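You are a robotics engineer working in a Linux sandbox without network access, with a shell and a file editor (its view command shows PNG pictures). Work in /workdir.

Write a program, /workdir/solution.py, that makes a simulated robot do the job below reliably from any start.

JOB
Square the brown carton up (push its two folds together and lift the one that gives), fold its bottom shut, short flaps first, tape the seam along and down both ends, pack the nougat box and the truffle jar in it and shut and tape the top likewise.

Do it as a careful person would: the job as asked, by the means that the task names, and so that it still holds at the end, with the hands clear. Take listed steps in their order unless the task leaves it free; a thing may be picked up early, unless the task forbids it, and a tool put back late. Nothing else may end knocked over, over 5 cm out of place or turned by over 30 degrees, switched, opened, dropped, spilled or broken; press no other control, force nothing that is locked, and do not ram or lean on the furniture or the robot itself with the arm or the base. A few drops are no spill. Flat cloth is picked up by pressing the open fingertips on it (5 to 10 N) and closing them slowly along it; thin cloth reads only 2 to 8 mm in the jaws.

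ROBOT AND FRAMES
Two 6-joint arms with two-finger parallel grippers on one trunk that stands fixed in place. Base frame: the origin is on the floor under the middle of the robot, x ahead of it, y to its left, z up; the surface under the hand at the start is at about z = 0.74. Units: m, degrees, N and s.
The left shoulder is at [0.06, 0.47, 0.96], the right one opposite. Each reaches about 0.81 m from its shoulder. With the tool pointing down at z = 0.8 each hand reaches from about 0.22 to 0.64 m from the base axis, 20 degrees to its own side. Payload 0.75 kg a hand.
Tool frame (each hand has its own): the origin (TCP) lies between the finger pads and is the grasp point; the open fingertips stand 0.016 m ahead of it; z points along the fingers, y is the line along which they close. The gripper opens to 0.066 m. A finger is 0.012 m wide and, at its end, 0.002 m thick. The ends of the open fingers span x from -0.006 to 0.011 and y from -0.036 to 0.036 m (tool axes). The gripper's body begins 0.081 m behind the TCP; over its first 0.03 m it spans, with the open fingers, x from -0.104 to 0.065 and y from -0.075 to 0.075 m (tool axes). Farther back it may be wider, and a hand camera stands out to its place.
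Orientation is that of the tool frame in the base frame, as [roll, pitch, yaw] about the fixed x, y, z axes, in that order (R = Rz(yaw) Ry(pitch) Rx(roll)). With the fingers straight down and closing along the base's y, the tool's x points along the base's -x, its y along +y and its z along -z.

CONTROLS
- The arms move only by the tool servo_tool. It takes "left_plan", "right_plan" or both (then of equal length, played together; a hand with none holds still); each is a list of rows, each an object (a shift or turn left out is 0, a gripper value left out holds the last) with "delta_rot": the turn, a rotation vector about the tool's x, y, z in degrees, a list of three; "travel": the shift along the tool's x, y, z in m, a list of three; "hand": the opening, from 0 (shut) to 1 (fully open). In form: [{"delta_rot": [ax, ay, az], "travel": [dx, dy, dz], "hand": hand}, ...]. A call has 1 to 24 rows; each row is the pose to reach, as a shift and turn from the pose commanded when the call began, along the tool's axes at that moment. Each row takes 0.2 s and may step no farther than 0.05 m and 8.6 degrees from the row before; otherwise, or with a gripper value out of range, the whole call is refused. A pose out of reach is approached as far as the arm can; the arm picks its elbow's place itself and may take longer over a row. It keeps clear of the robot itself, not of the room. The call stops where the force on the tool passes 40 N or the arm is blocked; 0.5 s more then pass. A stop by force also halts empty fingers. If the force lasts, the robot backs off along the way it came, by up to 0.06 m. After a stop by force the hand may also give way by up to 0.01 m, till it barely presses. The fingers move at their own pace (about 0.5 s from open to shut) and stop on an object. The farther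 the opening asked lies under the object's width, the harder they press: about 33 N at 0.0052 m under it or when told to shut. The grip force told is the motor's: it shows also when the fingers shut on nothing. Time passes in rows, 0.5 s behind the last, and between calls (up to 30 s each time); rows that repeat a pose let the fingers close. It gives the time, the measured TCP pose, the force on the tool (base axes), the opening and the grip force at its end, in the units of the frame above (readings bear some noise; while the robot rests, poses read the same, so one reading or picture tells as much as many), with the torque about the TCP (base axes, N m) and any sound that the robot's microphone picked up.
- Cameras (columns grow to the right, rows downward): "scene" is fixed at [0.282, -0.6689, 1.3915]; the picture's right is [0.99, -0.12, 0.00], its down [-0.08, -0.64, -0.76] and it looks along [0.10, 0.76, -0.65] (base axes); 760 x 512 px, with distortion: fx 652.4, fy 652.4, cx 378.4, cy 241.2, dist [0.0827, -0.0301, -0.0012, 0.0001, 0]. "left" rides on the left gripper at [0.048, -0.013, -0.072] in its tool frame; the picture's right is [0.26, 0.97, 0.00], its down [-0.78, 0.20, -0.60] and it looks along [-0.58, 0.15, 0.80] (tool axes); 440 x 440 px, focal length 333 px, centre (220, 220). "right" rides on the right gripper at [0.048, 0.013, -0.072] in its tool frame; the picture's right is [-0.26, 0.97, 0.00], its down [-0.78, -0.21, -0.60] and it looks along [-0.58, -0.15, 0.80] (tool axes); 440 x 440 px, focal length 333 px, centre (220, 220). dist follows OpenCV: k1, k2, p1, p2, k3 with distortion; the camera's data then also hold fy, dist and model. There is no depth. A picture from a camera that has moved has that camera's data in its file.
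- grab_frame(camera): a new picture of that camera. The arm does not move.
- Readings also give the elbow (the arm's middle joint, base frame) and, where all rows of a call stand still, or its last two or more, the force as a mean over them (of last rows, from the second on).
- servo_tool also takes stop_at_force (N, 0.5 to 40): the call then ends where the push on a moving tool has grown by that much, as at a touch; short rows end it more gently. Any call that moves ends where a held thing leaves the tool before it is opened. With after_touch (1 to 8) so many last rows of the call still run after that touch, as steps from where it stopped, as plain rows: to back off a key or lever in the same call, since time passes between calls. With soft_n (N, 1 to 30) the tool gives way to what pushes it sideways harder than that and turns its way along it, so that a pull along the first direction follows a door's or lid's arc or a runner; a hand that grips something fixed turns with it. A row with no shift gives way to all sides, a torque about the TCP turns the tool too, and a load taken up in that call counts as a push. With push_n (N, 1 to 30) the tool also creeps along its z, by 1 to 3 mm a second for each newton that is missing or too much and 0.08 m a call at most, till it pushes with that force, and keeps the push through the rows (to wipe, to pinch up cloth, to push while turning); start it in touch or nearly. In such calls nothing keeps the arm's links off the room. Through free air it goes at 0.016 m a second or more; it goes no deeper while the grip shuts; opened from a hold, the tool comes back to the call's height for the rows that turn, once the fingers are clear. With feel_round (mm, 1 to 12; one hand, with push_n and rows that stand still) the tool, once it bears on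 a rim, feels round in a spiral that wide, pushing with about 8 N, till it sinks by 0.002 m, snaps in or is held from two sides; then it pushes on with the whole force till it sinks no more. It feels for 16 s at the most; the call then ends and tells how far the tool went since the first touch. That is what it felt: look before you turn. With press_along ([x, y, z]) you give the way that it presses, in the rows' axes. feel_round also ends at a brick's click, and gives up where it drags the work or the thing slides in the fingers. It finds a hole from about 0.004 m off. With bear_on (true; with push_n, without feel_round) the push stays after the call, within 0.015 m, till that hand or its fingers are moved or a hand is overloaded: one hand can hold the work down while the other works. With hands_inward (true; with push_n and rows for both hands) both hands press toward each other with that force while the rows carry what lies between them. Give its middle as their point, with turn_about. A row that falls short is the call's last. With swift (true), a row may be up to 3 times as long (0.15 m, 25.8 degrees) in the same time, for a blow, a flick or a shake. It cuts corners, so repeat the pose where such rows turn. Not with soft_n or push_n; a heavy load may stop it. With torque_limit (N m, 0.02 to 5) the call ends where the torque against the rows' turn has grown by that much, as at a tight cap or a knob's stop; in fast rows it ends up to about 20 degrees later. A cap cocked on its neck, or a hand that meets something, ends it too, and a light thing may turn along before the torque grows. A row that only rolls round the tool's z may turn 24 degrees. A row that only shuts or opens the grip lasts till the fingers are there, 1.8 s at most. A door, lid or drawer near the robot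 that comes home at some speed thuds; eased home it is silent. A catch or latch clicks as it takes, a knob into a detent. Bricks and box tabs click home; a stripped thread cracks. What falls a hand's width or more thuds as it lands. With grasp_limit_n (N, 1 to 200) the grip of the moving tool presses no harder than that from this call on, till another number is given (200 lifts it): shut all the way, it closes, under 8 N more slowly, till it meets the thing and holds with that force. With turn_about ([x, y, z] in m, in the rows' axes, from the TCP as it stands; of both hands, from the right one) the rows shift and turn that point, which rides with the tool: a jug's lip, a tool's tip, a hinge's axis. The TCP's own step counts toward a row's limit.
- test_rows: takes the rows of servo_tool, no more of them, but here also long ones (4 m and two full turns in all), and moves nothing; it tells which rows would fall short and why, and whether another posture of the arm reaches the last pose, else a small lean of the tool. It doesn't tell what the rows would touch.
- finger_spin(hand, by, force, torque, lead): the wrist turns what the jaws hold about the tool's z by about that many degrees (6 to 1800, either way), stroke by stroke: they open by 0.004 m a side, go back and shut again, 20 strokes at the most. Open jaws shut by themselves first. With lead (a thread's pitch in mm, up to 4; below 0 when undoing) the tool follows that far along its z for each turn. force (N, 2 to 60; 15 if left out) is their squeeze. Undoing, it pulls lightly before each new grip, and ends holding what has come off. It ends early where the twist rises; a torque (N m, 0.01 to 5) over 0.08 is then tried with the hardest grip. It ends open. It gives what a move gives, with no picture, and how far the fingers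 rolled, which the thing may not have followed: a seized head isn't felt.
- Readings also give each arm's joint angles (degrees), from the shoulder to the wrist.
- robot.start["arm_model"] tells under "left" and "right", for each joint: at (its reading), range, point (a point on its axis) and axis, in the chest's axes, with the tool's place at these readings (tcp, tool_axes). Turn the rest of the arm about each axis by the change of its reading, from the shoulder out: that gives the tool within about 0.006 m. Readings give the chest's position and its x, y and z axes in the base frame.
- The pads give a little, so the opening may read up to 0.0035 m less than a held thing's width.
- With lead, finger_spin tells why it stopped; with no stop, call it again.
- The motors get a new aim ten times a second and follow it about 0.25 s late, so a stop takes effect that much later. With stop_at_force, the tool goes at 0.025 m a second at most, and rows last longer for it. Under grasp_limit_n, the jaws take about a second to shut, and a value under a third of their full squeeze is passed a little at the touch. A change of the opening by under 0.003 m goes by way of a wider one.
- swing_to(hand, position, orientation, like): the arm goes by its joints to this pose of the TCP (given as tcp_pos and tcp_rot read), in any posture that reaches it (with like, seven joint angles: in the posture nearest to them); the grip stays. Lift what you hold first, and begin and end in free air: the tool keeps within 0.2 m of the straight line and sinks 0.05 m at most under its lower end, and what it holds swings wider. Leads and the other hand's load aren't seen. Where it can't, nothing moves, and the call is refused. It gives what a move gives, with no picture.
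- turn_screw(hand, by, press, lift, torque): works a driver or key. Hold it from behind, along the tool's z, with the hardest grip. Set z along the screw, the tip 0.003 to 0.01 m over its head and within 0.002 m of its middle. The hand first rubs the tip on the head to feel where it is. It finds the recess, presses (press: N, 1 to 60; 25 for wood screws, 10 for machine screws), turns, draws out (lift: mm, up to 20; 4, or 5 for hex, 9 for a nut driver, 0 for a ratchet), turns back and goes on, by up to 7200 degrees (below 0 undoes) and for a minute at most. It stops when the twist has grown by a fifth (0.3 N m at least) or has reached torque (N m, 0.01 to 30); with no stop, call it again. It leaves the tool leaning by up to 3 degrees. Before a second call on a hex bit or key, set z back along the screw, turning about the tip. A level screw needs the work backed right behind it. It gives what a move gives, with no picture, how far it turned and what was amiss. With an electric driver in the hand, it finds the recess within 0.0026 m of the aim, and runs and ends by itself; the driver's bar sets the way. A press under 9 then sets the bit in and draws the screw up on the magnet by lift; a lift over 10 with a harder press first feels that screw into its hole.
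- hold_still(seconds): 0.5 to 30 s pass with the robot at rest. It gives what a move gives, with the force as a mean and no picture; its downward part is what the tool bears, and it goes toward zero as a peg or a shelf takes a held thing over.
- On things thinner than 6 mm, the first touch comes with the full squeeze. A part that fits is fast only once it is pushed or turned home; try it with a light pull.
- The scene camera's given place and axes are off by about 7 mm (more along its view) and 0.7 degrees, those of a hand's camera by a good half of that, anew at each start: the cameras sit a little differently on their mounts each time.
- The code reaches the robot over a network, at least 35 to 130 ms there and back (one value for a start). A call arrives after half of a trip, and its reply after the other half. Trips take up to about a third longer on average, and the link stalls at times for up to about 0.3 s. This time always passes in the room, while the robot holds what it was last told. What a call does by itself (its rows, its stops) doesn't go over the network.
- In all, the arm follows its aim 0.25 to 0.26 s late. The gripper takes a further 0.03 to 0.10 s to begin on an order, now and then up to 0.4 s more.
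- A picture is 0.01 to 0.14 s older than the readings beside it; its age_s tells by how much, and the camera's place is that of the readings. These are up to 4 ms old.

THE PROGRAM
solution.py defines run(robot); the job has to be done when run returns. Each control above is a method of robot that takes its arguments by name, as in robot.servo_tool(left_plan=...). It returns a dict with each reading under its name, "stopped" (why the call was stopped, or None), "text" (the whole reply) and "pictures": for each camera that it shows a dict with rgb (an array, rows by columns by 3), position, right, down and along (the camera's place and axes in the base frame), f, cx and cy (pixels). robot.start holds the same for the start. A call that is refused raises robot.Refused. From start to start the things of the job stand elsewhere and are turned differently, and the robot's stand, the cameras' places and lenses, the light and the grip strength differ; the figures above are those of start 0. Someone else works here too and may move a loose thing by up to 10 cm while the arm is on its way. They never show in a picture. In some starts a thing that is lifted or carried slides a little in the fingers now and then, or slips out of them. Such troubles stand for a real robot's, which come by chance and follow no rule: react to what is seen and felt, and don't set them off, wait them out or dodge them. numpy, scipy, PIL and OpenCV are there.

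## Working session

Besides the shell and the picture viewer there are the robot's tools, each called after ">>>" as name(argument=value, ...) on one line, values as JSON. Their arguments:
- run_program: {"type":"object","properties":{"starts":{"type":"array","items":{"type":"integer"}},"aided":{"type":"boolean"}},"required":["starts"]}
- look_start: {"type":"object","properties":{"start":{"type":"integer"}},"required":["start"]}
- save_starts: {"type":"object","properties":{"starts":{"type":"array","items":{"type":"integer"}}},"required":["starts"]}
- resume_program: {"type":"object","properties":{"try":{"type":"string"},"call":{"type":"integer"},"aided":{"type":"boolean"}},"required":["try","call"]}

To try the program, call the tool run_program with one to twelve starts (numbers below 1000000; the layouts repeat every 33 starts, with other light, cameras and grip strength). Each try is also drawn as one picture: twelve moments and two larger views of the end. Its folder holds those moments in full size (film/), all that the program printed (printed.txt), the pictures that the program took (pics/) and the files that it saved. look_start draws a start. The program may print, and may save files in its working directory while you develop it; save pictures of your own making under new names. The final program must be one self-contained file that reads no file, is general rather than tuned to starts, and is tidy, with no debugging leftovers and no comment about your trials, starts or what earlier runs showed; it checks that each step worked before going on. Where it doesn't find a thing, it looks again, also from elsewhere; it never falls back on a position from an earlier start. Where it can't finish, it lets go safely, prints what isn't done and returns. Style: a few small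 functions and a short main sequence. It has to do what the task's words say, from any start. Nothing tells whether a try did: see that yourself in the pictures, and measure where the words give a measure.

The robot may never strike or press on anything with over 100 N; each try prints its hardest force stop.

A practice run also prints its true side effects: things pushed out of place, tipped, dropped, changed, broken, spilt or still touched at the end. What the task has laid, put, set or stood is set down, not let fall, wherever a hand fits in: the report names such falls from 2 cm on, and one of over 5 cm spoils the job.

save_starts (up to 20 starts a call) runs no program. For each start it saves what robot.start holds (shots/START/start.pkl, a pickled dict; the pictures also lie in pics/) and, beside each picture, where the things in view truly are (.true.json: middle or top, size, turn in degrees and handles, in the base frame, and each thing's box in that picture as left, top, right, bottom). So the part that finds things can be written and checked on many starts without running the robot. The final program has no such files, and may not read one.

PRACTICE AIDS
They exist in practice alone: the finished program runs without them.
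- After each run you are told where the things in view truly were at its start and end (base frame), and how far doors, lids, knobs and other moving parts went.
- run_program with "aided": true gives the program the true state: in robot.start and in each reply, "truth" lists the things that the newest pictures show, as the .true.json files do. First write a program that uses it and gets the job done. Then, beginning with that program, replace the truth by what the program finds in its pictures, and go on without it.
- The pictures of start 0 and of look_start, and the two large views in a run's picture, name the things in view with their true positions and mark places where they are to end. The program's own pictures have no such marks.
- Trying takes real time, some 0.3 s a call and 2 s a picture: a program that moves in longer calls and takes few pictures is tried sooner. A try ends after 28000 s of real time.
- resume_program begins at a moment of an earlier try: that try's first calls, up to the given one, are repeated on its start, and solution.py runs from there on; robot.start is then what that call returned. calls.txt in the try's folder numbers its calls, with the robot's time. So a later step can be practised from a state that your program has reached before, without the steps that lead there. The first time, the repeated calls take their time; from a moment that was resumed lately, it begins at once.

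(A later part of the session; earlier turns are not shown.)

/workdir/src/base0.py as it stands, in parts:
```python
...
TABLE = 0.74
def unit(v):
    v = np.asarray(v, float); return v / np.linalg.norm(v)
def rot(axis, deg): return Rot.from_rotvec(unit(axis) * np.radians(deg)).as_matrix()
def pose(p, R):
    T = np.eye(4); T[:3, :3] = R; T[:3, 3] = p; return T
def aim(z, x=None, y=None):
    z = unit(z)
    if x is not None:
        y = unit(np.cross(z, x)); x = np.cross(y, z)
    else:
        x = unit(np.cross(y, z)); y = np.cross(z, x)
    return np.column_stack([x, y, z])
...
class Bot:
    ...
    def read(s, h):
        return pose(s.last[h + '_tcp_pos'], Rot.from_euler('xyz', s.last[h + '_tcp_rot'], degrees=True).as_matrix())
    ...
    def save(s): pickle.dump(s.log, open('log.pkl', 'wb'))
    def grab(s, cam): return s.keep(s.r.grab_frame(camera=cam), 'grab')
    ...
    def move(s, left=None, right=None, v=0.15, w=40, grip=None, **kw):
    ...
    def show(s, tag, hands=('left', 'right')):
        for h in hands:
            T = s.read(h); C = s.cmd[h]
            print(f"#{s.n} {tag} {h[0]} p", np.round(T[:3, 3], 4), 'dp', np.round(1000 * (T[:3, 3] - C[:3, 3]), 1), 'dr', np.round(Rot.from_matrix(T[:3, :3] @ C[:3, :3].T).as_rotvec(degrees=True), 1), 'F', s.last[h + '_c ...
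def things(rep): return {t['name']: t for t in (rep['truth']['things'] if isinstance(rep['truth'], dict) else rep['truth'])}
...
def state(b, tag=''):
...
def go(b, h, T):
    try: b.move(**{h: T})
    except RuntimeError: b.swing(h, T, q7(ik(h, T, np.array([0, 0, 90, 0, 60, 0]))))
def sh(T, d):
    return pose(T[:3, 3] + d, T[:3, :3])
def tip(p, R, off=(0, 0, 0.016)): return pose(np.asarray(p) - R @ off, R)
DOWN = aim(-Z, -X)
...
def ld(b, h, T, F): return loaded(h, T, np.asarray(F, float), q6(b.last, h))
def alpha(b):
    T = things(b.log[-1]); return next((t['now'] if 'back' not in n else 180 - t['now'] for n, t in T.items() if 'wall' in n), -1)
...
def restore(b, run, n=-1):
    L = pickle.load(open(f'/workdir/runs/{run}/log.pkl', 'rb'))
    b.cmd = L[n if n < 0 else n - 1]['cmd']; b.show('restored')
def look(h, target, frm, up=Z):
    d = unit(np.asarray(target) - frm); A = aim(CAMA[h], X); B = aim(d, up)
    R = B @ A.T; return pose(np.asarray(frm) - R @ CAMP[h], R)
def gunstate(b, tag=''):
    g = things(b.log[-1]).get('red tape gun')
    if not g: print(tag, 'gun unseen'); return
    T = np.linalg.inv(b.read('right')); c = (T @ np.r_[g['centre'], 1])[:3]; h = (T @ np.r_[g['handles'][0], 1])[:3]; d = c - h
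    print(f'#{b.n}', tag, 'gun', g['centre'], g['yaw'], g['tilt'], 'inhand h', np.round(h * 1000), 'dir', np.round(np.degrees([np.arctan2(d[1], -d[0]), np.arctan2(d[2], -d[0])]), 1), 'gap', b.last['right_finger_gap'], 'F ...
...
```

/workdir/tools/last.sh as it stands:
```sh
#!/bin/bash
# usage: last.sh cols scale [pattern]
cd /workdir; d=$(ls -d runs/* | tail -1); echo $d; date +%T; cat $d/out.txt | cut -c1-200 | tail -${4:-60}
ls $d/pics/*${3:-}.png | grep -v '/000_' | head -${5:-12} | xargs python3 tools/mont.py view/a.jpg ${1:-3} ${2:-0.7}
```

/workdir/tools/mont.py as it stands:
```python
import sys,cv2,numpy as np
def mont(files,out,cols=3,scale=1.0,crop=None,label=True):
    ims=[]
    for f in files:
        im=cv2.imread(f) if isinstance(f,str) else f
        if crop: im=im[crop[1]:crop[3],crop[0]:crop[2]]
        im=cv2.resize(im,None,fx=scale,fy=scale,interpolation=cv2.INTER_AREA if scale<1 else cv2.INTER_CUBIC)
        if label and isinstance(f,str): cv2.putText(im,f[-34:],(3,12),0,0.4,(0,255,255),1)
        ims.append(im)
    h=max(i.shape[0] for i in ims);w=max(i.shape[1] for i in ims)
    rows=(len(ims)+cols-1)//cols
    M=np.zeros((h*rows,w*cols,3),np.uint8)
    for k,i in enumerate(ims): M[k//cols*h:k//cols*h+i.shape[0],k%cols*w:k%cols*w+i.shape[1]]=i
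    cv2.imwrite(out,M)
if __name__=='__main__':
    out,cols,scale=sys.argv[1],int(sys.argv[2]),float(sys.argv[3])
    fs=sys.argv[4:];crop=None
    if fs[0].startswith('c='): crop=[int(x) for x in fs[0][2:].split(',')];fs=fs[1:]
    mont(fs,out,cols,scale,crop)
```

>>> resume_program(try="runs/017_start26", call=100, aided=true)

```text
start 26: the program ran to its end; ended at 162 s after 33 calls; force stops 0; side effects: order gun is still touched; picture: runs/018_start26/film.png
truly, at the start (base frame, m): brown carton middle [0.455, 0.02, 0.742], turned -90.0 degrees; nougat box middle [0.508, 0.251, 0.757], turned -147.0 degrees; brown carton inside top [0.41, 0.02, 0.813], turned -90.0 degrees; truffle jar middle [0.363, -0.264, 0.776], turned -54.0 degrees; brown carton back bottom flap middle [0.369, -0.12, 0.751], turned to 0.0 degrees (shut 90.0, open 0.0); brown carton left bottom flap middle [0.373, 0.05, 0.748], turned to 0.0 degrees (shut 90.0, open 0.0); brown carton front bottom flap middle [0.369, 0.02, 0.742], turned to 0.0 degrees (shut 90.0, open 0.0); brown carton left wall middle [0.455, 0.05, 0.748], turned to 2.0 degrees (shut 90.0, open 0.0); brown carton back wall middle [0.455, -0.12, 0.751], turned to 178.0 degrees (shut 90.0, open 0.0); brown carton right wall middle [0.455, -0.15, 0.744], turned to 2.0 degrees (shut 90.0, open 0.0); brown carton left top flap middle [0.537, 0.05, 0.748], turned to 0.0 degrees (shut 90.0, open 0.0); brown carton back top flap middle [0.541, -0.12, 0.751], turned to 0.0 degrees (shut 90.0, open 0.0); brown carton right top flap middle [0.537, -0.15, 0.744], turned to -0.0 degrees (shut 90.0, open 0.0); brown carton front top flap middle [0.541, 0.02, 0.742], turned to 0.0 degrees (shut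 90.0, open 0.0); red tape gun middle [0.489, -0.416, 0.769], turned 10.0 degrees
truly, at the end (base frame, m): nougat box middle [0.451, 0.496, 0.757], turned -178.0 degrees; truffle jar middle [0.332, -0.545, 0.776], turned -56.0 degrees; red tape gun middle [0.461, -0.286, 1.047], turned 20.0 degrees; brown carton back wall middle [0.453, -0.065, 0.88], turned to 105.4 degrees (shut 90.0, open 0.0); brown carton back bottom flap middle [0.367, -0.058, 0.88], turned to 0.0 degrees (shut 90.0, open 0.0); brown carton back top flap middle [0.539, -0.073, 0.88], turned to 0.0 degrees (shut 90.0, open 0.0); brown carton right wall middle [0.446, -0.148, 0.811], turned to 74.6 degrees (shut 90.0, open 0.0); brown carton right bottom flap middle [0.364, -0.141, 0.811], turned to -0.0 degrees (shut 90.0, open 0.0); brown carton right top flap middle [0.528, -0.155, 0.811], turned to -0.0 degrees (shut 90.0, open 0.0); brown carton front bottom flap middle [0.37, -0.021, 0.742], turned to 0.0 degrees (shut 90.0, open 0.0); leaflet middle [0.824, -0.05, 0.873], turned -90.0 degrees
truly, parts that move: brown carton back bottom flap turns from 90 (shut) to 0 (open) degrees: 0 at the start, 0 to 0 on the way, 0 at the end; brown carton left bottom flap turns from 90 (shut) to 0 (open) degrees: 0 at the start, 0 to 0 on the way, 0 at the end; brown carton front bottom flap turns from 90 (shut) to 0 (open) degrees: 0 at the start, 0 to 0 on the way, 0 at the end; brown carton left wall turns from 90 (shut) to 0 (open) degrees: 2 at the start, 2 to 131.9 on the way, 74.6 at the end; brown carton back wall turns from 90 (shut) to 0 (open) degrees: 178 at the start, 48.1 to 178 on the way, 105.4 at the end; brown carton right wall turns from 90 (shut) to 0 (open) degrees: 2 at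 the start, 2 to 131.9 on the way, 74.6 at the end; brown carton left top flap turns from 90 (shut) to 0 (open) degrees: 0 at the start, 0 to 0 on the way, 0 at the end; brown carton back top flap turns from 90 (shut) to 0 (open) degrees: 0 at the start, 0 to 0 on the way, 0 at the end
```

```bash
cd /workdir && tools/last.sh 4 0.8
```

```text
runs/018_start26
12:13:49
#0 restored l p [0.4629 0.2676 0.9055] dp [-2.3 -0.7 -4. ] dr [-0.6  0.4 -0.1] F [4.7, -0.8, -3.2] gap 0.0
#0 restored r p [ 0.4437 -0.3489  0.9935] dp [-4.3  6.5 -4.8] dr [0.7 1.  0.5] F [3.1, 0.4, -2.6] gap 0.0
{'name': 'red tape gun', 'centre': [0.489, -0.416, 0.769], 'size': [0.307, 0.125, 0.058], 'yaw': 10.0, 'tilt': 0, 'foot_top_z': [0.74, 0.798], 'handles': [[0.4, -0.449, 0.769]]}
#10 at l p [ 0.4237 -0.0955  1.0078] dp [-3.7  0.7  0.1] dr [-0.1 -0.5 -0.3] F [-3.1, 5.2, 2.0] gap 0.0
#10 at r p [ 0.4436 -0.4412  0.7653] dp [-5.1  9.   1.7] dr [0.3 0.2 0.3] F [-4.8, 0.4, 4.3] gap 0.0465
#13 gripped gun [0.489, -0.413, 0.769] 9.0 0 inhand h [ 39.   5. -22.] dir [10.3 25.1] gap 0.0221 F [-4.0, 1.6, 2.8] M [-0.34, -0.18, -0.24] 
#16 lifted gun [0.479, -0.406, 0.844] 11.0 15 inhand h [ 32.   0. -31.] dir [13.7 38.2] gap 0.0219 F [1.5, -0.2, -11.2] M [-0.11, 0.12, -0.05] 
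#16 lifted l p [ 0.4244 -0.0952  1.0074] dp [-3.   1.  -0.3] dr [-0.1 -0.5 -0.3] F [-2.9, 3.3, 1.3] gap 0.0
#16 lifted r p [ 0.434  -0.4333  0.8528] dp [-11.3   7.7 -13.2] dr [0.4 2.4 0.7] F [1.5, -0.2, -11.2] gap 0.0219
#19 later gun [0.48, -0.406, 0.846] 11.0 15 inhand h [ 32.   1. -30.] dir [13.3 38.1] gap 0.0219 F [1.4, 1.0, -10.1] M [-0.11, 0.12, -0.02] 
#20  gun [0.393, -0.303, 0.928] 10.0 15 inhand h [ 32.  -1. -31.] dir [12.6 37.8] gap 0.0219 F [1.7, 1.0, -10.5] M [0.02, 0.16, 0.0] 
#22 th 0 gun [0.464, -0.286, 1.096] 14.0 91 inhand h [ 34.   2. -30.] dir [12.7 38.3] gap 0.0219 F [-1.0, 0.6, 0.3] M [-0.23, 0.37, -0.06] 
#22  r p [ 0.4154 -0.2948  1.0787] dp [-4.6  5.2 -1.3] dr [0.1 1.7 0.2] F [-1.0, 0.6, 0.3] gap 0.0219
[-1.3, -4.8, 0.0, 132.4, 104.4, 71.3, -38.4]
#24 th 45 gun [0.459, -0.287, 1.049] 19.0 99 inhand h [ 34.   1. -31.] dir [12.9 38.5] gap 0.0219 F [-4.9, 0.8, -7.3] M [-0.05, 0.19, -0.21] 
#24  r p [ 0.414  -0.2953  1.0717] dp [-6.   4.7 -8.3] dr [0.2 2.1 0. ] F [-4.9, 0.8, -7.3] gap 0.0219
[-1.3, -6.1, 0.0, 122.2, 80.2, 68.0, 22.7]
#27 th 90 gun [0.43, -0.29, 1.027] 98.0 102 inhand h [ 33.  -0. -31.] dir [12.6 37.3] gap 0.0219 F [-8.3, 1.2, -6.3] M [-0.05, -0.05, -0.18] 
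#27  r p [ 0.4142 -0.296   1.0756] dp [-5.8  4.  -4.4] dr [-0.1  1.   0.3] F [-8.3, 1.2, -6.3] gap 0.0219
[-1.1, 2.5, 0.0, 106.3, 65.6, 83.7, 73.1]
#30 th 45 gun [0.461, -0.286, 1.047] 20.0 99 inhand h [ 34.   1. -30.] dir [12.1 38.1] gap 0.0219 F [10.3, -1.0, -4.3] M [-0.09, 0.36, 0.26] 
#30  r p [ 0.4166 -0.2946  1.071 ] dp [-3.4  5.4 -9. ] dr [0.1 2.8 0.5] F [10.3, -1.0, -4.3] gap 0.0219
[-1.2, -5.3, 0.0, 121.2, 79.6, 68.4, 23.6]
```

View /workdir/view/a.jpg

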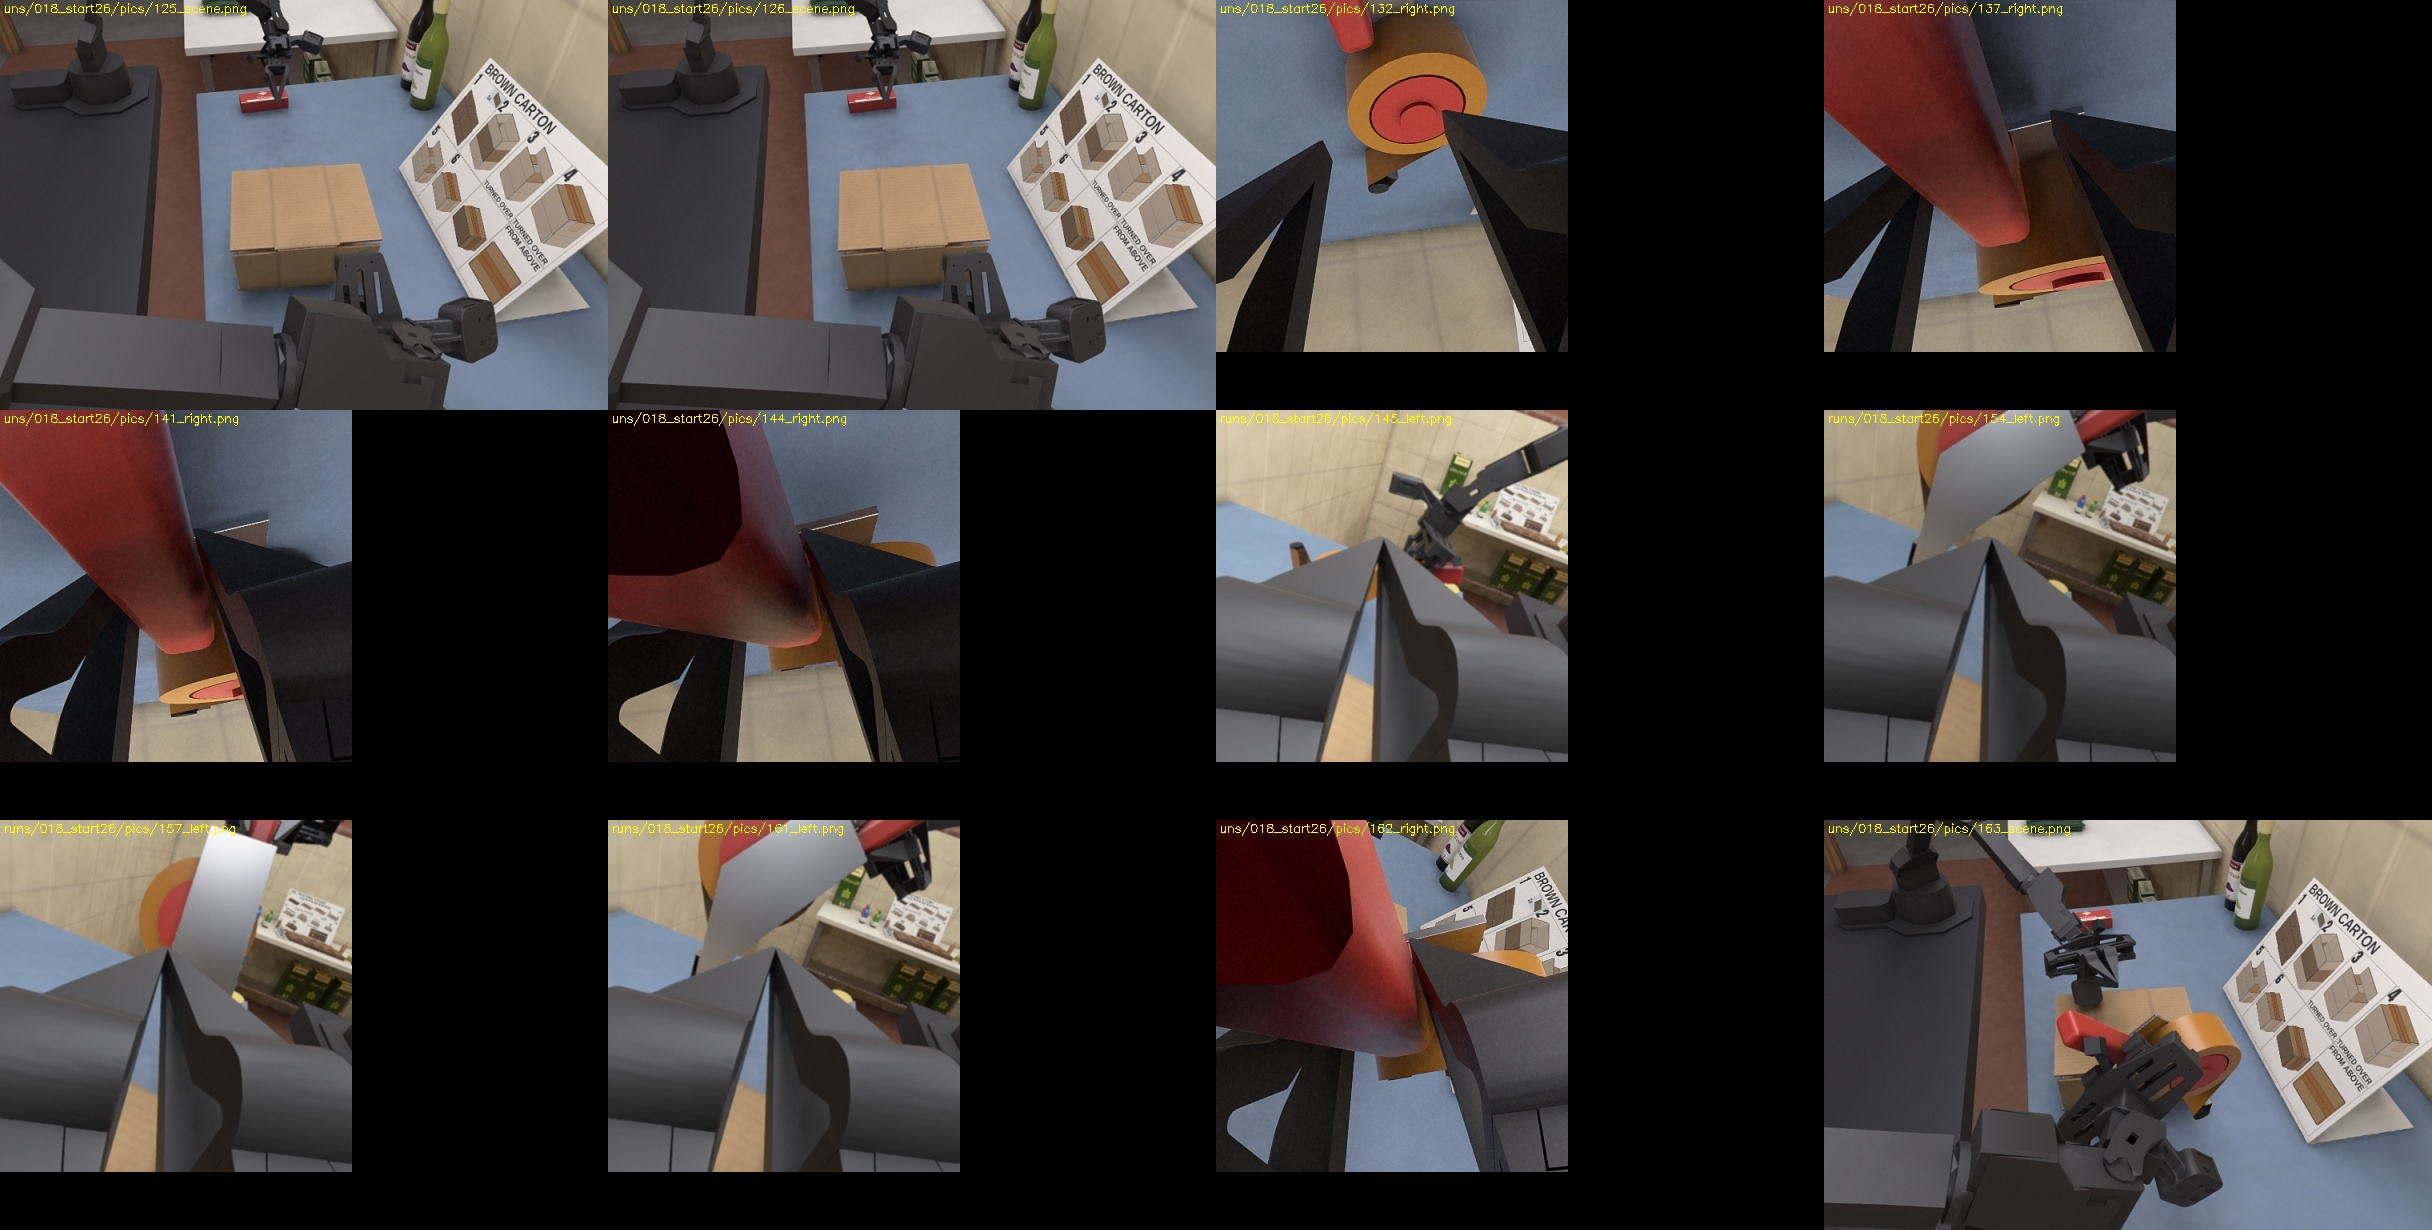

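```bash
cd /workdir && tail -3 runs/018_start26/calls.txt | cut -c1-200; cat > exp/e7.py <<'EOF'
def run(robot):
    b = Bot(robot)
    try:
        restore(b, '018_start26')
        H = pose([-0.19, 0.034, 0.003], rot(Y, -38) @ DOWN)
        def gun(x, z, th, y=-0.3): return pose([x, y, z], rot(Y, th) @ rot(X, 90)) @ H
        b.move(grip={'left': 1})
        go(b, 'left', look('left', [0.52, -0.3, 0.76], [0.44, -0.06, 1.06]))
        go(b, 'right', gun(0.58, 0.80, 45)); b.grab('left')
        for z in (0.765, 0.76, 0.755, 0.75, 0.745):
            b.move(right=gun(0.58, z, 45), v=.03); gunstate(b, f'z {z}'); b.show('', ['right'])
        b.grab('left'); print(b.last['text'])
        for x in (0.56, 0.54, 0.52, 0.50, 0.46):
            b.move(right=gun(x, 0.745, 45), v=.03); gunstate(b, f'x {x}'); b.show('', ['right'])
        b.grab('left'); b.grab('scene')
        for z in (0.77, 0.79, 0.81):
            b.move(right=gun(0.45, z, 45), v=.03); gunstate(b, f'z {z}'); b.show('', ['right'])
        b.grab('left'); b.grab('scene'); print(b.log[-1]['truth'])
    except ValueError: pass
    finally:
        b.save()
EOF
cat src/base0.py exp/e7.py > solution.py
```

```text
131 161.4 s grab_frame
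132 161.6 s grab_frame
133 161.7 s grab_frame
```

>>> resume_program(try="runs/018_start26", call=133, aided=true)

```text
start 26: the program ran to its end; ended at 184 s after 22 calls; force stops 0; side effects: order gun is still touched; picture: runs/019_start26/film.png
truly, at the start (base frame, m): brown carton middle [0.455, 0.02, 0.742], turned -90.0 degrees; nougat box middle [0.508, 0.251, 0.757], turned -147.0 degrees; brown carton inside top [0.41, 0.02, 0.813], turned -90.0 degrees; truffle jar middle [0.363, -0.264, 0.776], turned -54.0 degrees; brown carton back bottom flap middle [0.369, -0.12, 0.751], turned to 0.0 degrees (shut 90.0, open 0.0); brown carton left bottom flap middle [0.373, 0.05, 0.748], turned to 0.0 degrees (shut 90.0, open 0.0); brown carton front bottom flap middle [0.369, 0.02, 0.742], turned to 0.0 degrees (shut 90.0, open 0.0); brown carton left wall middle [0.455, 0.05, 0.748], turned to 2.0 degrees (shut 90.0, open 0.0); brown carton back wall middle [0.455, -0.12, 0.751], turned to 178.0 degrees (shut 90.0, open 0.0); brown carton right wall middle [0.455, -0.15, 0.744], turned to 2.0 degrees (shut 90.0, open 0.0); brown carton left top flap middle [0.537, 0.05, 0.748], turned to 0.0 degrees (shut 90.0, open 0.0); brown carton back top flap middle [0.541, -0.12, 0.751], turned to 0.0 degrees (shut 90.0, open 0.0); brown carton right top flap middle [0.537, -0.15, 0.744], turned to -0.0 degrees (shut 90.0, open 0.0); brown carton front top flap middle [0.541, 0.02, 0.742], turned to 0.0 degrees (shut 90.0, open 0.0); red tape gun middle [0.489, -0.416, 0.769], turned 10.0 degrees
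truly, at the end (base frame, m): brown carton middle [0.456, -0.028, 0.742], turned -95.0 degrees; nougat box middle [0.451, 0.496, 0.757], turned -178.0 degrees; red tape gun middle [0.377, -0.299, 0.938], turned 2.0 degrees; brown carton back wall middle [0.453, -0.065, 0.881], turned to 105.2 degrees (shut 90.0, open 0.0); brown carton back top flap middle [0.539, -0.072, 0.881], turned to 0.0 degrees (shut 90.0, open 0.0); brown carton back bottom flap middle [0.367, -0.057, 0.881], turned to 0.0 degrees (shut 90.0, open 0.0); brown carton right wall middle [0.446, -0.148, 0.811], turned to 74.8 degrees (shut 90.0, open 0.0); brown carton right top flap middle [0.528, -0.155, 0.811], turned to -0.0 degrees (shut 90.0, open 0.0); brown carton right bottom flap middle [0.364, -0.141, 0.811], turned to -0.0 degrees (shut 90.0, open 0.0); brown carton front top flap middle [0.542, -0.036, 0.742], turned to 0.1 degrees (shut 90.0, open 0.0); brown carton front bottom flap middle [0.37, -0.021, 0.742], turned to 0.0 degrees (shut 90.0, open 0.0); leaflet middle [0.824, -0.05, 0.873], turned -90.0 degrees
truly, parts that move: brown carton back bottom flap turns from 90 (shut) to 0 (open) degrees: 0 at the start, 0 to 0 on the way, 0 at the end; brown carton left bottom flap turns from 90 (shut) to 0 (open) degrees: 0 at the start, 0 to 0 on the way, 0 at the end; brown carton front bottom flap turns from 90 (shut) to 0 (open) degrees: 0 at the start, 0 to 0 on the way, 0 at the end; brown carton left wall turns from 90 (shut) to 0 (open) degrees: 2 at the start, 2 to 78.2 on the way, 74.8 at the end; brown carton back wall turns from 90 (shut) to 0 (open) degrees: 178 at the start, 101.8 to 178 on the way, 105.2 at the end; brown carton right wall turns from 90 (shut)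 to 0 (open) degrees: 2 at the start, 2 to 78.2 on the way, 74.8 at the end; brown carton left top flap turns from 90 (shut) to 0 (open) degrees: 0 at the start, 0 to 0 on the way, 0 at the end; brown carton back top flap turns from 90 (shut) to 0 (open) degrees: 0 at the start, 0 to 0 on the way, 0 at the end
```

```bash
cd /workdir && tools/last.sh 4 0.7
```

```text
runs/019_start26
12:16:16
#0 restored l p [ 0.4253 -0.0954  1.0061] dp [-2.1  0.8 -1.6] dr [ 0.  -0.3 -0.2] F [-0.3, 1.2, 0.5] gap 0.0
#0 restored r p [ 0.4164 -0.2947  1.0706] dp [-3.6  5.3 -9.4] dr [0.1 2.8 0.5] F [10.4, -0.2, -5.1] gap 0.0219
#5 z 0.765 gun [0.512, -0.297, 0.903] 1.0 91 inhand h [ 35.   2. -30.] dir [12.9 38.5] gap 0.0219 F [1.0, 0.7, 0.5] M [-0.2, 0.29, -0.04] 
#5  r p [ 0.4657 -0.2957  0.9245] dp [-4.   7.3  1.1] dr [ 0.5  1.6 -0.2] F [1.0, 0.7, 0.5] gap 0.0219
#6 z 0.76 gun [0.512, -0.297, 0.897] 1.0 91 inhand h [ 35.   2. -30.] dir [12.4 38.4] gap 0.0219 F [1.6, 0.5, -0.1] M [-0.16, 0.27, -0.06] 
#6  r p [ 0.4658 -0.2956  0.919 ] dp [-3.9  7.4  0.6] dr [ 0.5  1.6 -0.1] F [1.6, 0.5, -0.1] gap 0.0219
#7 z 0.755 gun [0.512, -0.297, 0.893] 1.0 91 inhand h [ 35.   2. -30.] dir [12.9 38.5] gap 0.0219 F [2.1, 0.9, -0.8] M [-0.24, 0.3, -0.07] 
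#7  r p [ 0.466  -0.2959  0.9146] dp [-3.7  7.1  1.2] dr [ 0.5  1.6 -0.2] F [2.1, 0.9, -0.8] gap 0.0219
#8 z 0.75 gun [0.513, -0.297, 0.889] 1.0 90 inhand h [ 35.   2. -30.] dir [12.8 38.3] gap 0.0219 F [1.5, 0.8, 0.2] M [-0.22, 0.24, -0.07] 
#8  r p [ 0.4665 -0.2958  0.9101] dp [-3.2  7.2  1.7] dr [0.4 1.1 0. ] F [1.5, 0.8, 0.2] gap 0.0219
#9 z 0.745 gun [0.514, -0.296, 0.887] 1.0 90 inhand h [ 35.   2. -30.] dir [12.7 38.7] gap 0.0219 F [-0.7, 0.1, 3.5] M [-0.3, -0.06, -0.07] 
#9  r p [ 0.4671 -0.2956  0.9073] dp [-2.6  7.4  3.9] dr [-0.1 -0.3  0.6] F [-0.7, 0.1, 3.5] gap 0.0219
t: 171.2
left_tcp_pos: [0.457, -0.1147, 0.9937]
left_tcp_rot: [-168.5, -75.3, -72.4]
left_contact_force: [-2.8, 4.2, 0.0]
left_wrist_torque: [-0.13, 0.02, -0.06]
left_finger_gap: 0.0655
left_gripper_force: 0.0
left_joint angles: [54.1, 39.2, 0.0, 72.7, 140.3, 9.7, 34.7]
left_elbow: [0.1979, 0.2791, 1.1549]
right_tcp_pos: [0.4671, -0.2956, 0.9073]
right_tcp_rot: [121.4, -33.6, 132.9]
right_contact_force: [-0.7, 0.1, 3.5]
right_wrist_torque: [-0.3, -0.06, -0.07]
right_finger_gap: 0.0219
right_gripper_force: 26.6
right_joint angles: [2.9, 15.9, 0.0, 126.7, 98.0, 51.1, -10.3]
right_elbow: [0.1991, -0.4631, 1.232]
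right joints allow a turn about the tool's z of: [180.0, -160.0]
chest position: [0.0001, -0.0, 0.9601]
chest axes: [[1.0, 0.0, 0.0], [0.0, 1.0, 0.0], [0.0, 0.0, 1.0]]
stops so far: 1, the hardest at 40 N
#11 x 0.56 gun [0.498, -0.297, 0.886] 2.0 90 inhand h [ 35.   1. -30.] dir [14.4 38.5] gap 0.0219 F [8.1, 0.4, -1.6] M [-0.12, -0.5, -0.02] 
#11  r p [ 0.45   -0.2963  0.9043] dp [0.3 6.7 0.9] dr [-0.2 -1.2  1. ] F [8.1, 0.4, -1.6] gap 0.0219
#12 x 0.54 gun [0.478, -0.298, 0.885] 2.0 90 inhand h [ 35.   2. -30.] dir [13.6 38.5] gap 0.0219 F [6.9, 1.2, -3.1] M [-0.19, -0.43, -0.1] 
#12  r p [ 0.4297 -0.2971  0.9036] dp [0.  5.9 0.2] dr [-0.3 -1.3  1. ] F [6.9, 1.2, -3.1] gap 0.0219
#13 x 0.52 gun [0.458, -0.299, 0.885] 1.0 90 inhand h [ 35.   2. -30.] dir [13.7 38.6] gap 0.0219 F [7.2, 0.6, -3.6] M [-0.22, -0.35, -0.01] 
#13  r p [ 0.41   -0.2981  0.9036] dp [0.3 4.9 0.2] dr [-0.2 -1.2  0.8] F [7.2, 0.6, -3.6] gap 0.0219
#14 x 0.5 gun [0.437, -0.298, 0.886] 1.0 90 inhand h [ 35.   2. -30.] dir [14.5 38.6] gap 0.0219 F [6.1, -0.3, -4.3] M [-0.27, -0.28, -0.01] 
#14  r p [ 0.3889 -0.2975  0.9037] dp [-0.8  5.5  0.3] dr [-0.3 -1.1  1. ] F [6.1, -0.3, -4.3] gap 0.0219
#15 x 0.46 gun [0.397, -0.298, 0.886] 1.0 90 inhand h [ 35.   3. -30.] dir [13.8 38.7] gap 0.0219 F [7.3, 0.6, -4.8] M [-0.24, -0.18, 0.01] 
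#15  r p [ 0.3488 -0.2975  0.9041] dp [-0.9  5.5  0.7] dr [-0.2 -0.8  0.8] F [7.3, 0.6, -4.8] gap 0.0219
#18 z 0.77 gun [0.384, -0.299, 0.905] 2.0 91 inhand h [ 34.   2. -30.] dir [13.9 38.2] gap 0.0219 F [7.8, -0.1, -9.3] M [0.26, 0.2, 0.04] 
#18  r p [ 0.3365 -0.2974  0.9256] dp [-3.2  5.6 -2.8] dr [ 0.8  1.6 -0.1] F [7.8, -0.1, -9.3] gap 0.0219
#19 z 0.79 gun [0.377, -0.299, 0.918] 2.0 91 inhand h [ 35.   2. -30.] dir [13.4 38.1] gap 0.0219 F [0.5, -0.4, -12.4] M [0.26, 0.23, 0.11] 
#19  r p [ 0.3309 -0.2975  0.94  ] dp [-8.8  5.5 -8.4] dr [0.7 2.5 0.1] F [0.5, -0.4, -12.4] gap 0.0219
#20 z 0.81 gun [0.377, -0.299, 0.938] 2.0 91 inhand h [ 35.   2. -31.] dir [12.9 38.6] gap 0.0219 F [-0.2, 1.0, -10.8] M [0.18, 0.25, 0.03] 
#20  r p [ 0.3312 -0.2976  0.9602] dp [-8.5  5.4 -8.2] dr [0.6 2.5 0.3] F [-0.2, 1.0, -10.8] gap 0.0219
[{'name': 'brown carton', 'centre': [0.456, -0.028, 0.742], 'size': [0.2, 0.101, 0.004], 'yaw': -95.0, 'tilt': 0, 'foot_top_z': [0.74, 0.743]}, {'name': 'nougat box', 'centre': [0.451, 0.496, 0.757], 
```

View /workdir/view/a.jpg

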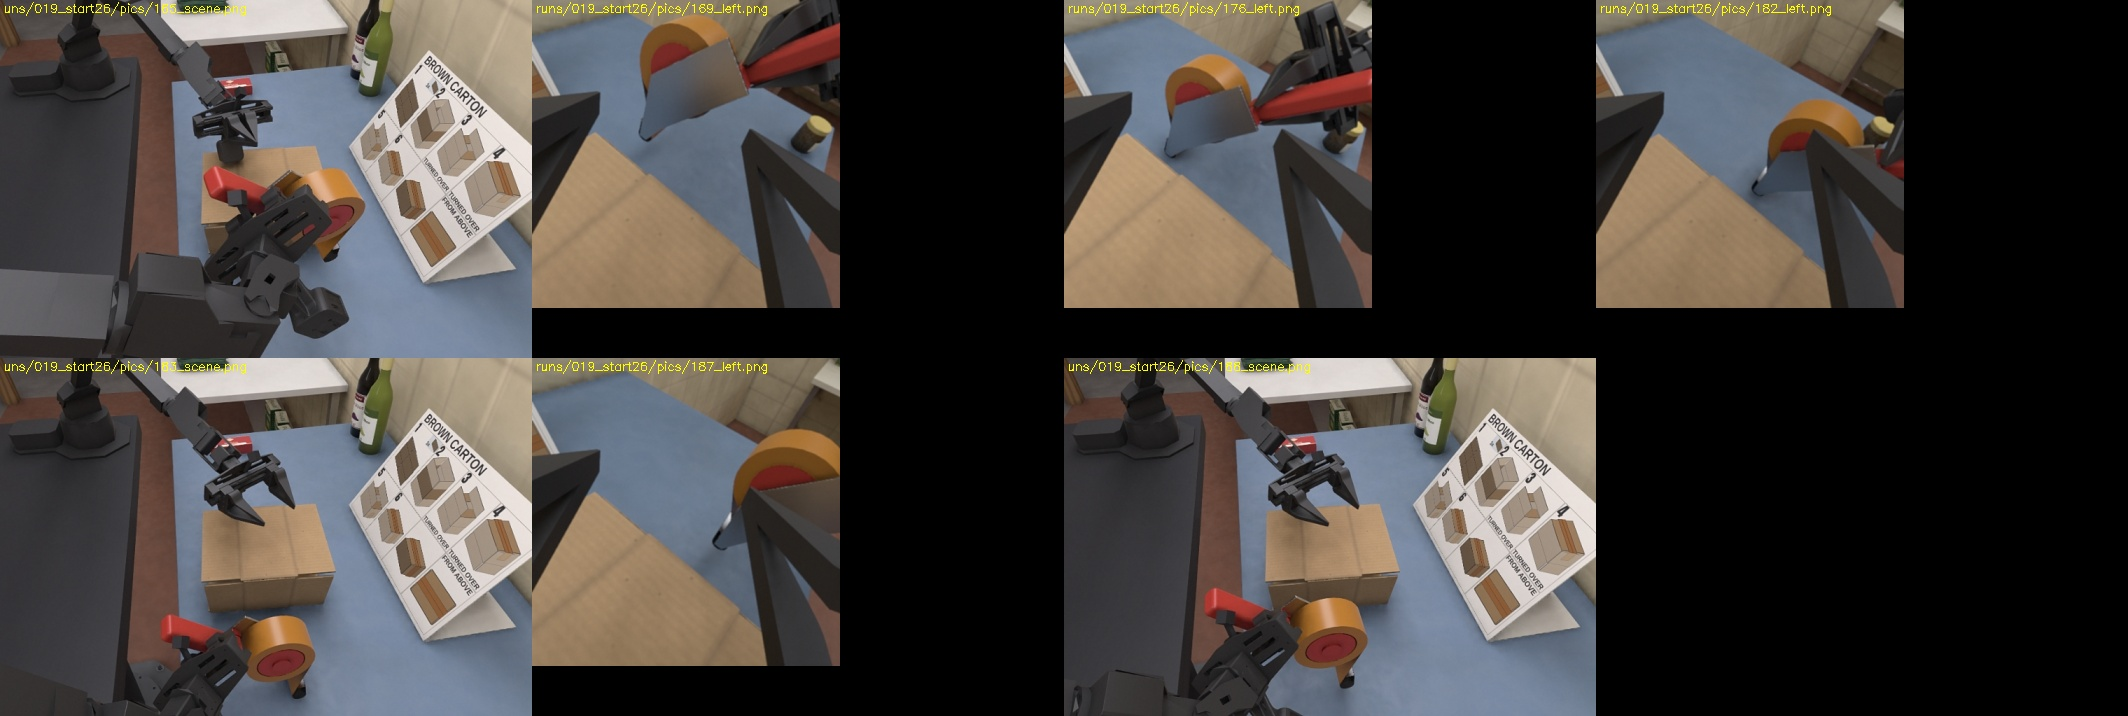

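```bash
cd /workdir && cat >> src/base0.py <<'EOF'
WALLS = ['front', 'right', 'back', 'left']
def walls(alpha):
    d = 0.14 * np.array([np.cos(np.radians(alpha)), np.sin(np.radians(alpha)), 0])
    C = np.array([-0.1 * X - d / 2, 0.1 * X - d / 2, 0.1 * X + d / 2, -0.1 * X + d / 2]); out = []
    for i in range(4):
        a, c = C[i], C[(i + 1) % 4]; e = unit(c - a); n = np.cross(e, Z)
        out.append(((a + c) / 2 + 0.0015 * n, e, n, (0.0505, 0.047)[i % 2]))
    return out
def truepose(b, look=True):
    T = things(b.log[-1]); a = alpha(b)
    if a < 0: a = getattr(b, 'alpha', 90)
    b.alpha = a; P = []; Q = []
    for w, (m, e, n, h) in zip(WALLS, walls(a)):
        for name, key, p in ((f'brown carton {w} wall' if w != 'front' else 'brown carton', 'centre', m), (f'brown carton {w} bottom flap', 'pivot', m + h * Z), (f'brown carton {w} top flap', 'pivot', m - h * Z)):
            if name in T: P.append(p); Q.append(T[name][key])
    if len(P) < 4 and look: b.grab('scene'); return truepose(b, False)
    P.append(walls(a)[0][0] + [0, 0.0715, 0.045]); Q.append(T['brown carton inside']['top'])
    P = np.array(P); Q = np.array(Q); R, e = Rot.align_vectors(Q - Q.mean(0), P - P.mean(0)); R = R.as_matrix()
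    if e / np.sqrt(len(P)) > 0.002: print('pose residual', e / np.sqrt(len(P)), len(P))
    return pose(Q.mean(0) - R @ P.mean(0), R), a
def about(p, R): return pose(p - R @ p, R)
def pt(T, p): return T[:3, :3] @ p + T[:3, 3]
EOF
cat > exp/e8.py <<'EOF'
def tumble(b, goal, F=6, gamma=45, e0=55):
    C, a = truepose(b); W = walls(a); R = C[:3, :3]
    il = int(np.argmax([(R @ w[2])[1] for w in W])); P = {}
    k = unit(R @ (W[il][0] - W[(il + 2) % 4][0])); fwd = np.cross(k, Z)
    for h, i in (('left', il), ('right', (il + 2) % 4)):
        n = R @ W[i][2]; e = rot(k, e0) @ -fwd; e = unit(e - n * (e @ n))
        Rt = aim(-n * np.cos(np.radians(gamma)) - e * np.sin(np.radians(gamma)), n)
        P[h] = tip(pt(C, W[i][0]) + 0.0015 * n, Rt, (-0.006, 0, 0.016))
    sg = {'left': 1, 'right': -1}
    for h in P: go(b, h, sh(P[h], sg[h] * k * 0.03 + 0.08 * Z))
    b.move(grip={'left': .7, 'right': .7}, **{h: sh(P[h], sg[h] * k * 0.03) for h in P})
    b.move(v=0.04, **{h: ld(b, h, P[h], -sg[h] * k * F) for h in P}); b.show('pressed'); state(b); b.grab('scene')
    paths = {h: [] for h in P}; c0 = C[:3, 3]
    corners = np.array([m + s * e * (0.1, 0.07)[i % 2] + z * Z * (hh + 0.071) for i, (m, e, n, hh) in enumerate(W) for s in (-1, 1) for z in (-1, 1)]) @ R.T
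    for s, lift in [(0, .02)] + [(s, .025) for s in np.linspace(.1, 1, 10)] + [(1, 0)]:
        Q = rot(k, 90 * s); c = c0 + s * (np.r_[goal, 0] - c0); c[2] = TABLE - (corners @ Q.T)[:, 2].min() + lift
        for h in P: paths[h].append(ld(b, h, sh(about(c0, Q) @ P[h], c - c0), -sg[h] * k * F))
    for i, j in ((0, 1), (1, 6), (6, 11), (11, 12)):
        b.move(v=0.08, w=25, **{h: paths[h][i:j] for h in P}); state(b, f'turn {j}'); b.show('')
        if j in (6, 12): b.grab('scene')
    b.move(v=0.05, **{h: sh(b.cmd[h], sg[h] * k * 0.05) for h in P}); state(b, 'released')
    b.move(**{h: sh(b.cmd[h], sg[h] * k * 0.03 + 0.15 * Z) for h in P}); b.grab('scene'); state(b, 'clear')
def run(robot):
    b = Bot(robot)
    try:
        restore(b, '014_start26', 7); b.grab('scene')
        r0 = (b.read('right') @ [0, 0, .016, 1])[:3]; l0 = (b.read('left') @ [0, 0, .016, 1])[:3]
        def arc(rho, phi, F):
            r, r1, p = np.radians([rho, 100.5, phi]); t = np.interp(phi, [0, 40], [48, 65])
            R = r0 + 0.14 * np.array([0, np.cos(r1) - np.cos(r), np.sin(r) - np.sin(r1)]); L = l0 + 0.2 * np.array([0, np.cos(p) - 1, np.sin(p)])
            d = unit(L - R)
            return ld(b, 'left', tip(L, rot(X, -t) @ DOWN), -F * d), ld(b, 'right', tip(R, rot(X, t) @ DOWN), F * d)
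        a0 = (100, 0, 3)
        for a in ((93, 10, 2), (90, 30, 2), (90, 54, 2), (90, 30, 1), (90, 10, 0), (90, 0, 0)):
            P = [arc(*x) for x in np.linspace(a0, a, 6)[1:]]; a0 = a
            b.move(left=[p[0] for p in P], right=[p[1] for p in P], v=0.05); state(b, f'cmd {a}')
            if a[1] == 54: b.grab('scene'); b.show('')
        b.move(left=sh(b.cmd['left'], [0, .03, .005]), right=sh(b.cmd['right'], [0, -.05, .0]), v=.03); state(b)
        b.move(left=sh(b.cmd['left'], [0, .05, .15]), right=sh(b.cmd['right'], [0, -.05, .1])); b.grab('scene'); state(b)
        print(truepose(b))
        tumble(b, [0.42, 0.0], gamma=38)
    except ValueError: pass
    finally:
        b.save()
EOF
cat src/base0.py exp/e8.py > solution.py
```

```text
(no output)
```

>>> resume_program(try="runs/014_start26", call=81, aided=true)

```text
start 26: the program crashed; ended at 99 s after 11 calls; force stops 0; side effects: none; picture: runs/020_start26/film.png
truly, at the start (base frame, m): brown carton middle [0.455, 0.02, 0.742], turned -90.0 degrees; nougat box middle [0.508, 0.251, 0.757], turned -147.0 degrees; brown carton inside top [0.41, 0.02, 0.813], turned -90.0 degrees; truffle jar middle [0.363, -0.264, 0.776], turned -54.0 degrees; brown carton back bottom flap middle [0.369, -0.12, 0.751], turned to 0.0 degrees (shut 90.0, open 0.0); brown carton left bottom flap middle [0.373, 0.05, 0.748], turned to 0.0 degrees (shut 90.0, open 0.0); brown carton front bottom flap middle [0.369, 0.02, 0.742], turned to 0.0 degrees (shut 90.0, open 0.0); brown carton left wall middle [0.455, 0.05, 0.748], turned to 2.0 degrees (shut 90.0, open 0.0); brown carton back wall middle [0.455, -0.12, 0.751], turned to 178.0 degrees (shut 90.0, open 0.0); brown carton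 right wall middle [0.455, -0.15, 0.744], turned to 2.0 degrees (shut 90.0, open 0.0); brown carton left top flap middle [0.537, 0.05, 0.748], turned to 0.0 degrees (shut 90.0, open 0.0); brown carton back top flap middle [0.541, -0.12, 0.751], turned to 0.0 degrees (shut 90.0, open 0.0); brown carton right top flap middle [0.537, -0.15, 0.744], turned to -0.0 degrees (shut 90.0, open 0.0); brown carton front top flap middle [0.541, 0.02, 0.742], turned to 0.0 degrees (shut 90.0, open 0.0); red tape gun middle [0.489, -0.416, 0.769], turned 10.0 degrees
truly, at the end (base frame, m): brown carton middle [0.457, -0.026, 0.742], turned -95.0 degrees; nougat box middle [0.451, 0.496, 0.757], turned -178.0 degrees; brown carton left wall middle [0.465, 0.064, 0.813], turned to 81.1 degrees (shut 90.0, open 0.0); brown carton left bottom flap middle [0.383, 0.072, 0.813], turned to 0.0 degrees (shut 90.0, open 0.0); brown carton right wall middle [0.447, -0.138, 0.813], turned to 81.1 degrees (shut 90.0, open 0.0); brown carton back wall middle [0.455, -0.048, 0.884], turned to 98.9 degrees (shut 90.0, open 0.0); brown carton right top flap middle [0.529, -0.146, 0.812], turned to -0.0 degrees (shut 90.0, open 0.0); brown carton right bottom flap middle [0.365, -0.131, 0.812], turned to -0.0 degrees (shut 90.0, open 0.0); brown carton back bottom flap middle [0.369, -0.04, 0.884], turned to 0.0 degrees (shut 90.0, open 0.0); brown carton back top flap middle [0.541, -0.055, 0.884], turned to 0.0 degrees (shut 90.0, open 0.0); brown carton front bottom flap middle [0.371, -0.019, 0.742], turned to 0.0 degrees (shut 90.0, open 0.0); red tape gun middle [0.489, -0.416, 0.769], turned 10.0 degrees; leaflet middle [0.824, -0.05, 0.873], turned -90.0 degrees
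truly, parts that move: brown carton back bottom flap turns from 90 (shut) to 0 (open) degrees: 0 at the start, 0 to 0 on the way, 0 at the end; brown carton left bottom flap turns from 90 (shut) to 0 (open) degrees: 0 at the start, 0 to 0 on the way, 0 at the end; brown carton front bottom flap turns from 90 (shut) to 0 (open) degrees: 0 at the start, 0 to 0 on the way, 0 at the end; brown carton left wall turns from 90 (shut) to 0 (open) degrees: 2 at the start, 2 to 135 on the way, 81.1 at the end; brown carton back wall turns from 90 (shut) to 0 (open) degrees: 178 at the start, 45 to 178 on the way, 98.9 at the end; brown carton right wall turns from 90 (shut) to 0 (open) degrees: 2 at the start, 2 to 135 on the way, 81.1 at the end; brown carton left top flap turns from 90 (shut) to 0 (open) degrees: 0 at the start, 0 to 0 on the way, 0 at the end; brown carton back top flap turns from 90 (shut) to 0 (open) degrees: 0 at the start, 0 to 0 on the way, 0 at the end
Traceback (most recent call last):
  File "solution.py", line 243, in run
    print(truepose(b))
          ~~~~~~~~^^^
  File "solution.py", line 198, in truepose
    P.append(walls(a)[0][0] + [0, 0.0715, 0.045]); Q.append(T['brown carton inside']['top'])
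                                                            ~^^^^^^^^^^^^^^^^^^^^^^^
KeyError: 'brown carton inside'
```

```bash
cd /workdir && tools/last.sh 4 0.6
```

```text
runs/020_start26
12:19:03
#0 restored l p [0.4651 0.0884 0.7544] dp [ 9.5 12.6 -0.1] dr [-0.1 -0.1  1.5] F [-6.6, 11.4, 2.7] gap 0.0
#0 restored r p [ 0.4479 -0.1177  0.8965] dp [  5.7 -12.2  -0.9] dr [-0.5  0.3 -1.7] F [-7.6, -11.9, 1.6] gap 0.0
#2 t=84 cmd (93, 10, 2) a=105.8 ([0.454, -0.032, 0.757], -94.0, 8) 
#3 t=86 cmd (90, 30, 2) a=121.0 ([0.454, -0.044, 0.792], -94.0, 24) 
#4 t=88 cmd (90, 54, 2) a=135.0 ([0.471, -0.06, 0.82], -98.0, 44) 
#5  l p [0.4804 0.0289 0.8934] dp [ 21.3  25.9 -19.1] dr [1.4 1.2 2.8] F [2.4, 7.5, -5.5] gap 0.0
#5  r p [ 0.4506 -0.1465  0.8984] dp [ 5.1 -4.8  2.2] dr [-0.3 -0.1 -1.2] F [-1.5, -7.6, 2.8] gap 0.0
#6 t=91 cmd (90, 30, 1) a=125.3 ([0.455, -0.042, 0.796], -95.0, 33) 
#7 t=93 cmd (90, 10, 0) a=103.8 ([0.458, -0.029, 0.764], -96.0, 13) 
#8 t=94 cmd (90, 0, 0) a=92.9 ([0.458, -0.026, 0.745], -96.0, 2) 
#9 t=97  a=81.1 ([0.457, -0.026, 0.742], -95.0, 0) 
#11 t=98  a=81.1 ([0.457, -0.026, 0.742], -95.0, 0) 
```

View /workdir/view/a.jpg

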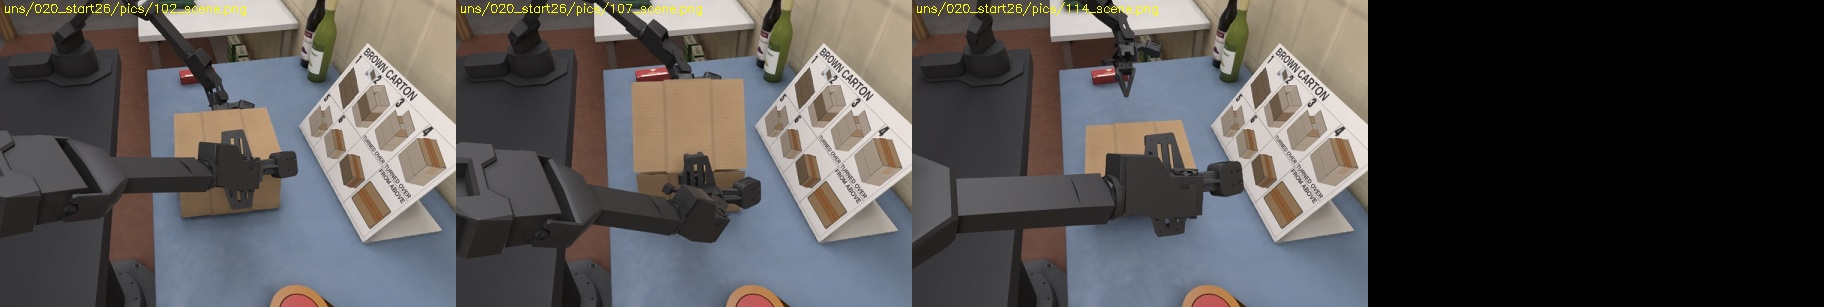

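```bash
cd /workdir && python3 - <<'EOF'
s=open('src/base0.py').read()
s=s.replace("    P.append(walls(a)[0][0] + [0, 0.0715, 0.045]); Q.append(T['brown carton inside']['top'])\n","")
e=open('exp/e8.py').read()
s+=e[:e.index('def run')]
open('src/base0.py','w').write(s)
EOF
cat > exp/e9.py <<'EOF'
def main(b):
    restore(b, '020_start26'); b.grab('scene')
    tumble(b, [0.42, 0.0], gamma=38)
EOF
cat >> src/base0.py <<'EOF'
def run(robot):
    b = Bot(robot)
    try: main(b)
    except Exception:
        import traceback; print(traceback.format_exc()[-700:])
    finally: b.save()
EOF
cat src/base0.py exp/e9.py > solution.py
```

```text
(no output)
```

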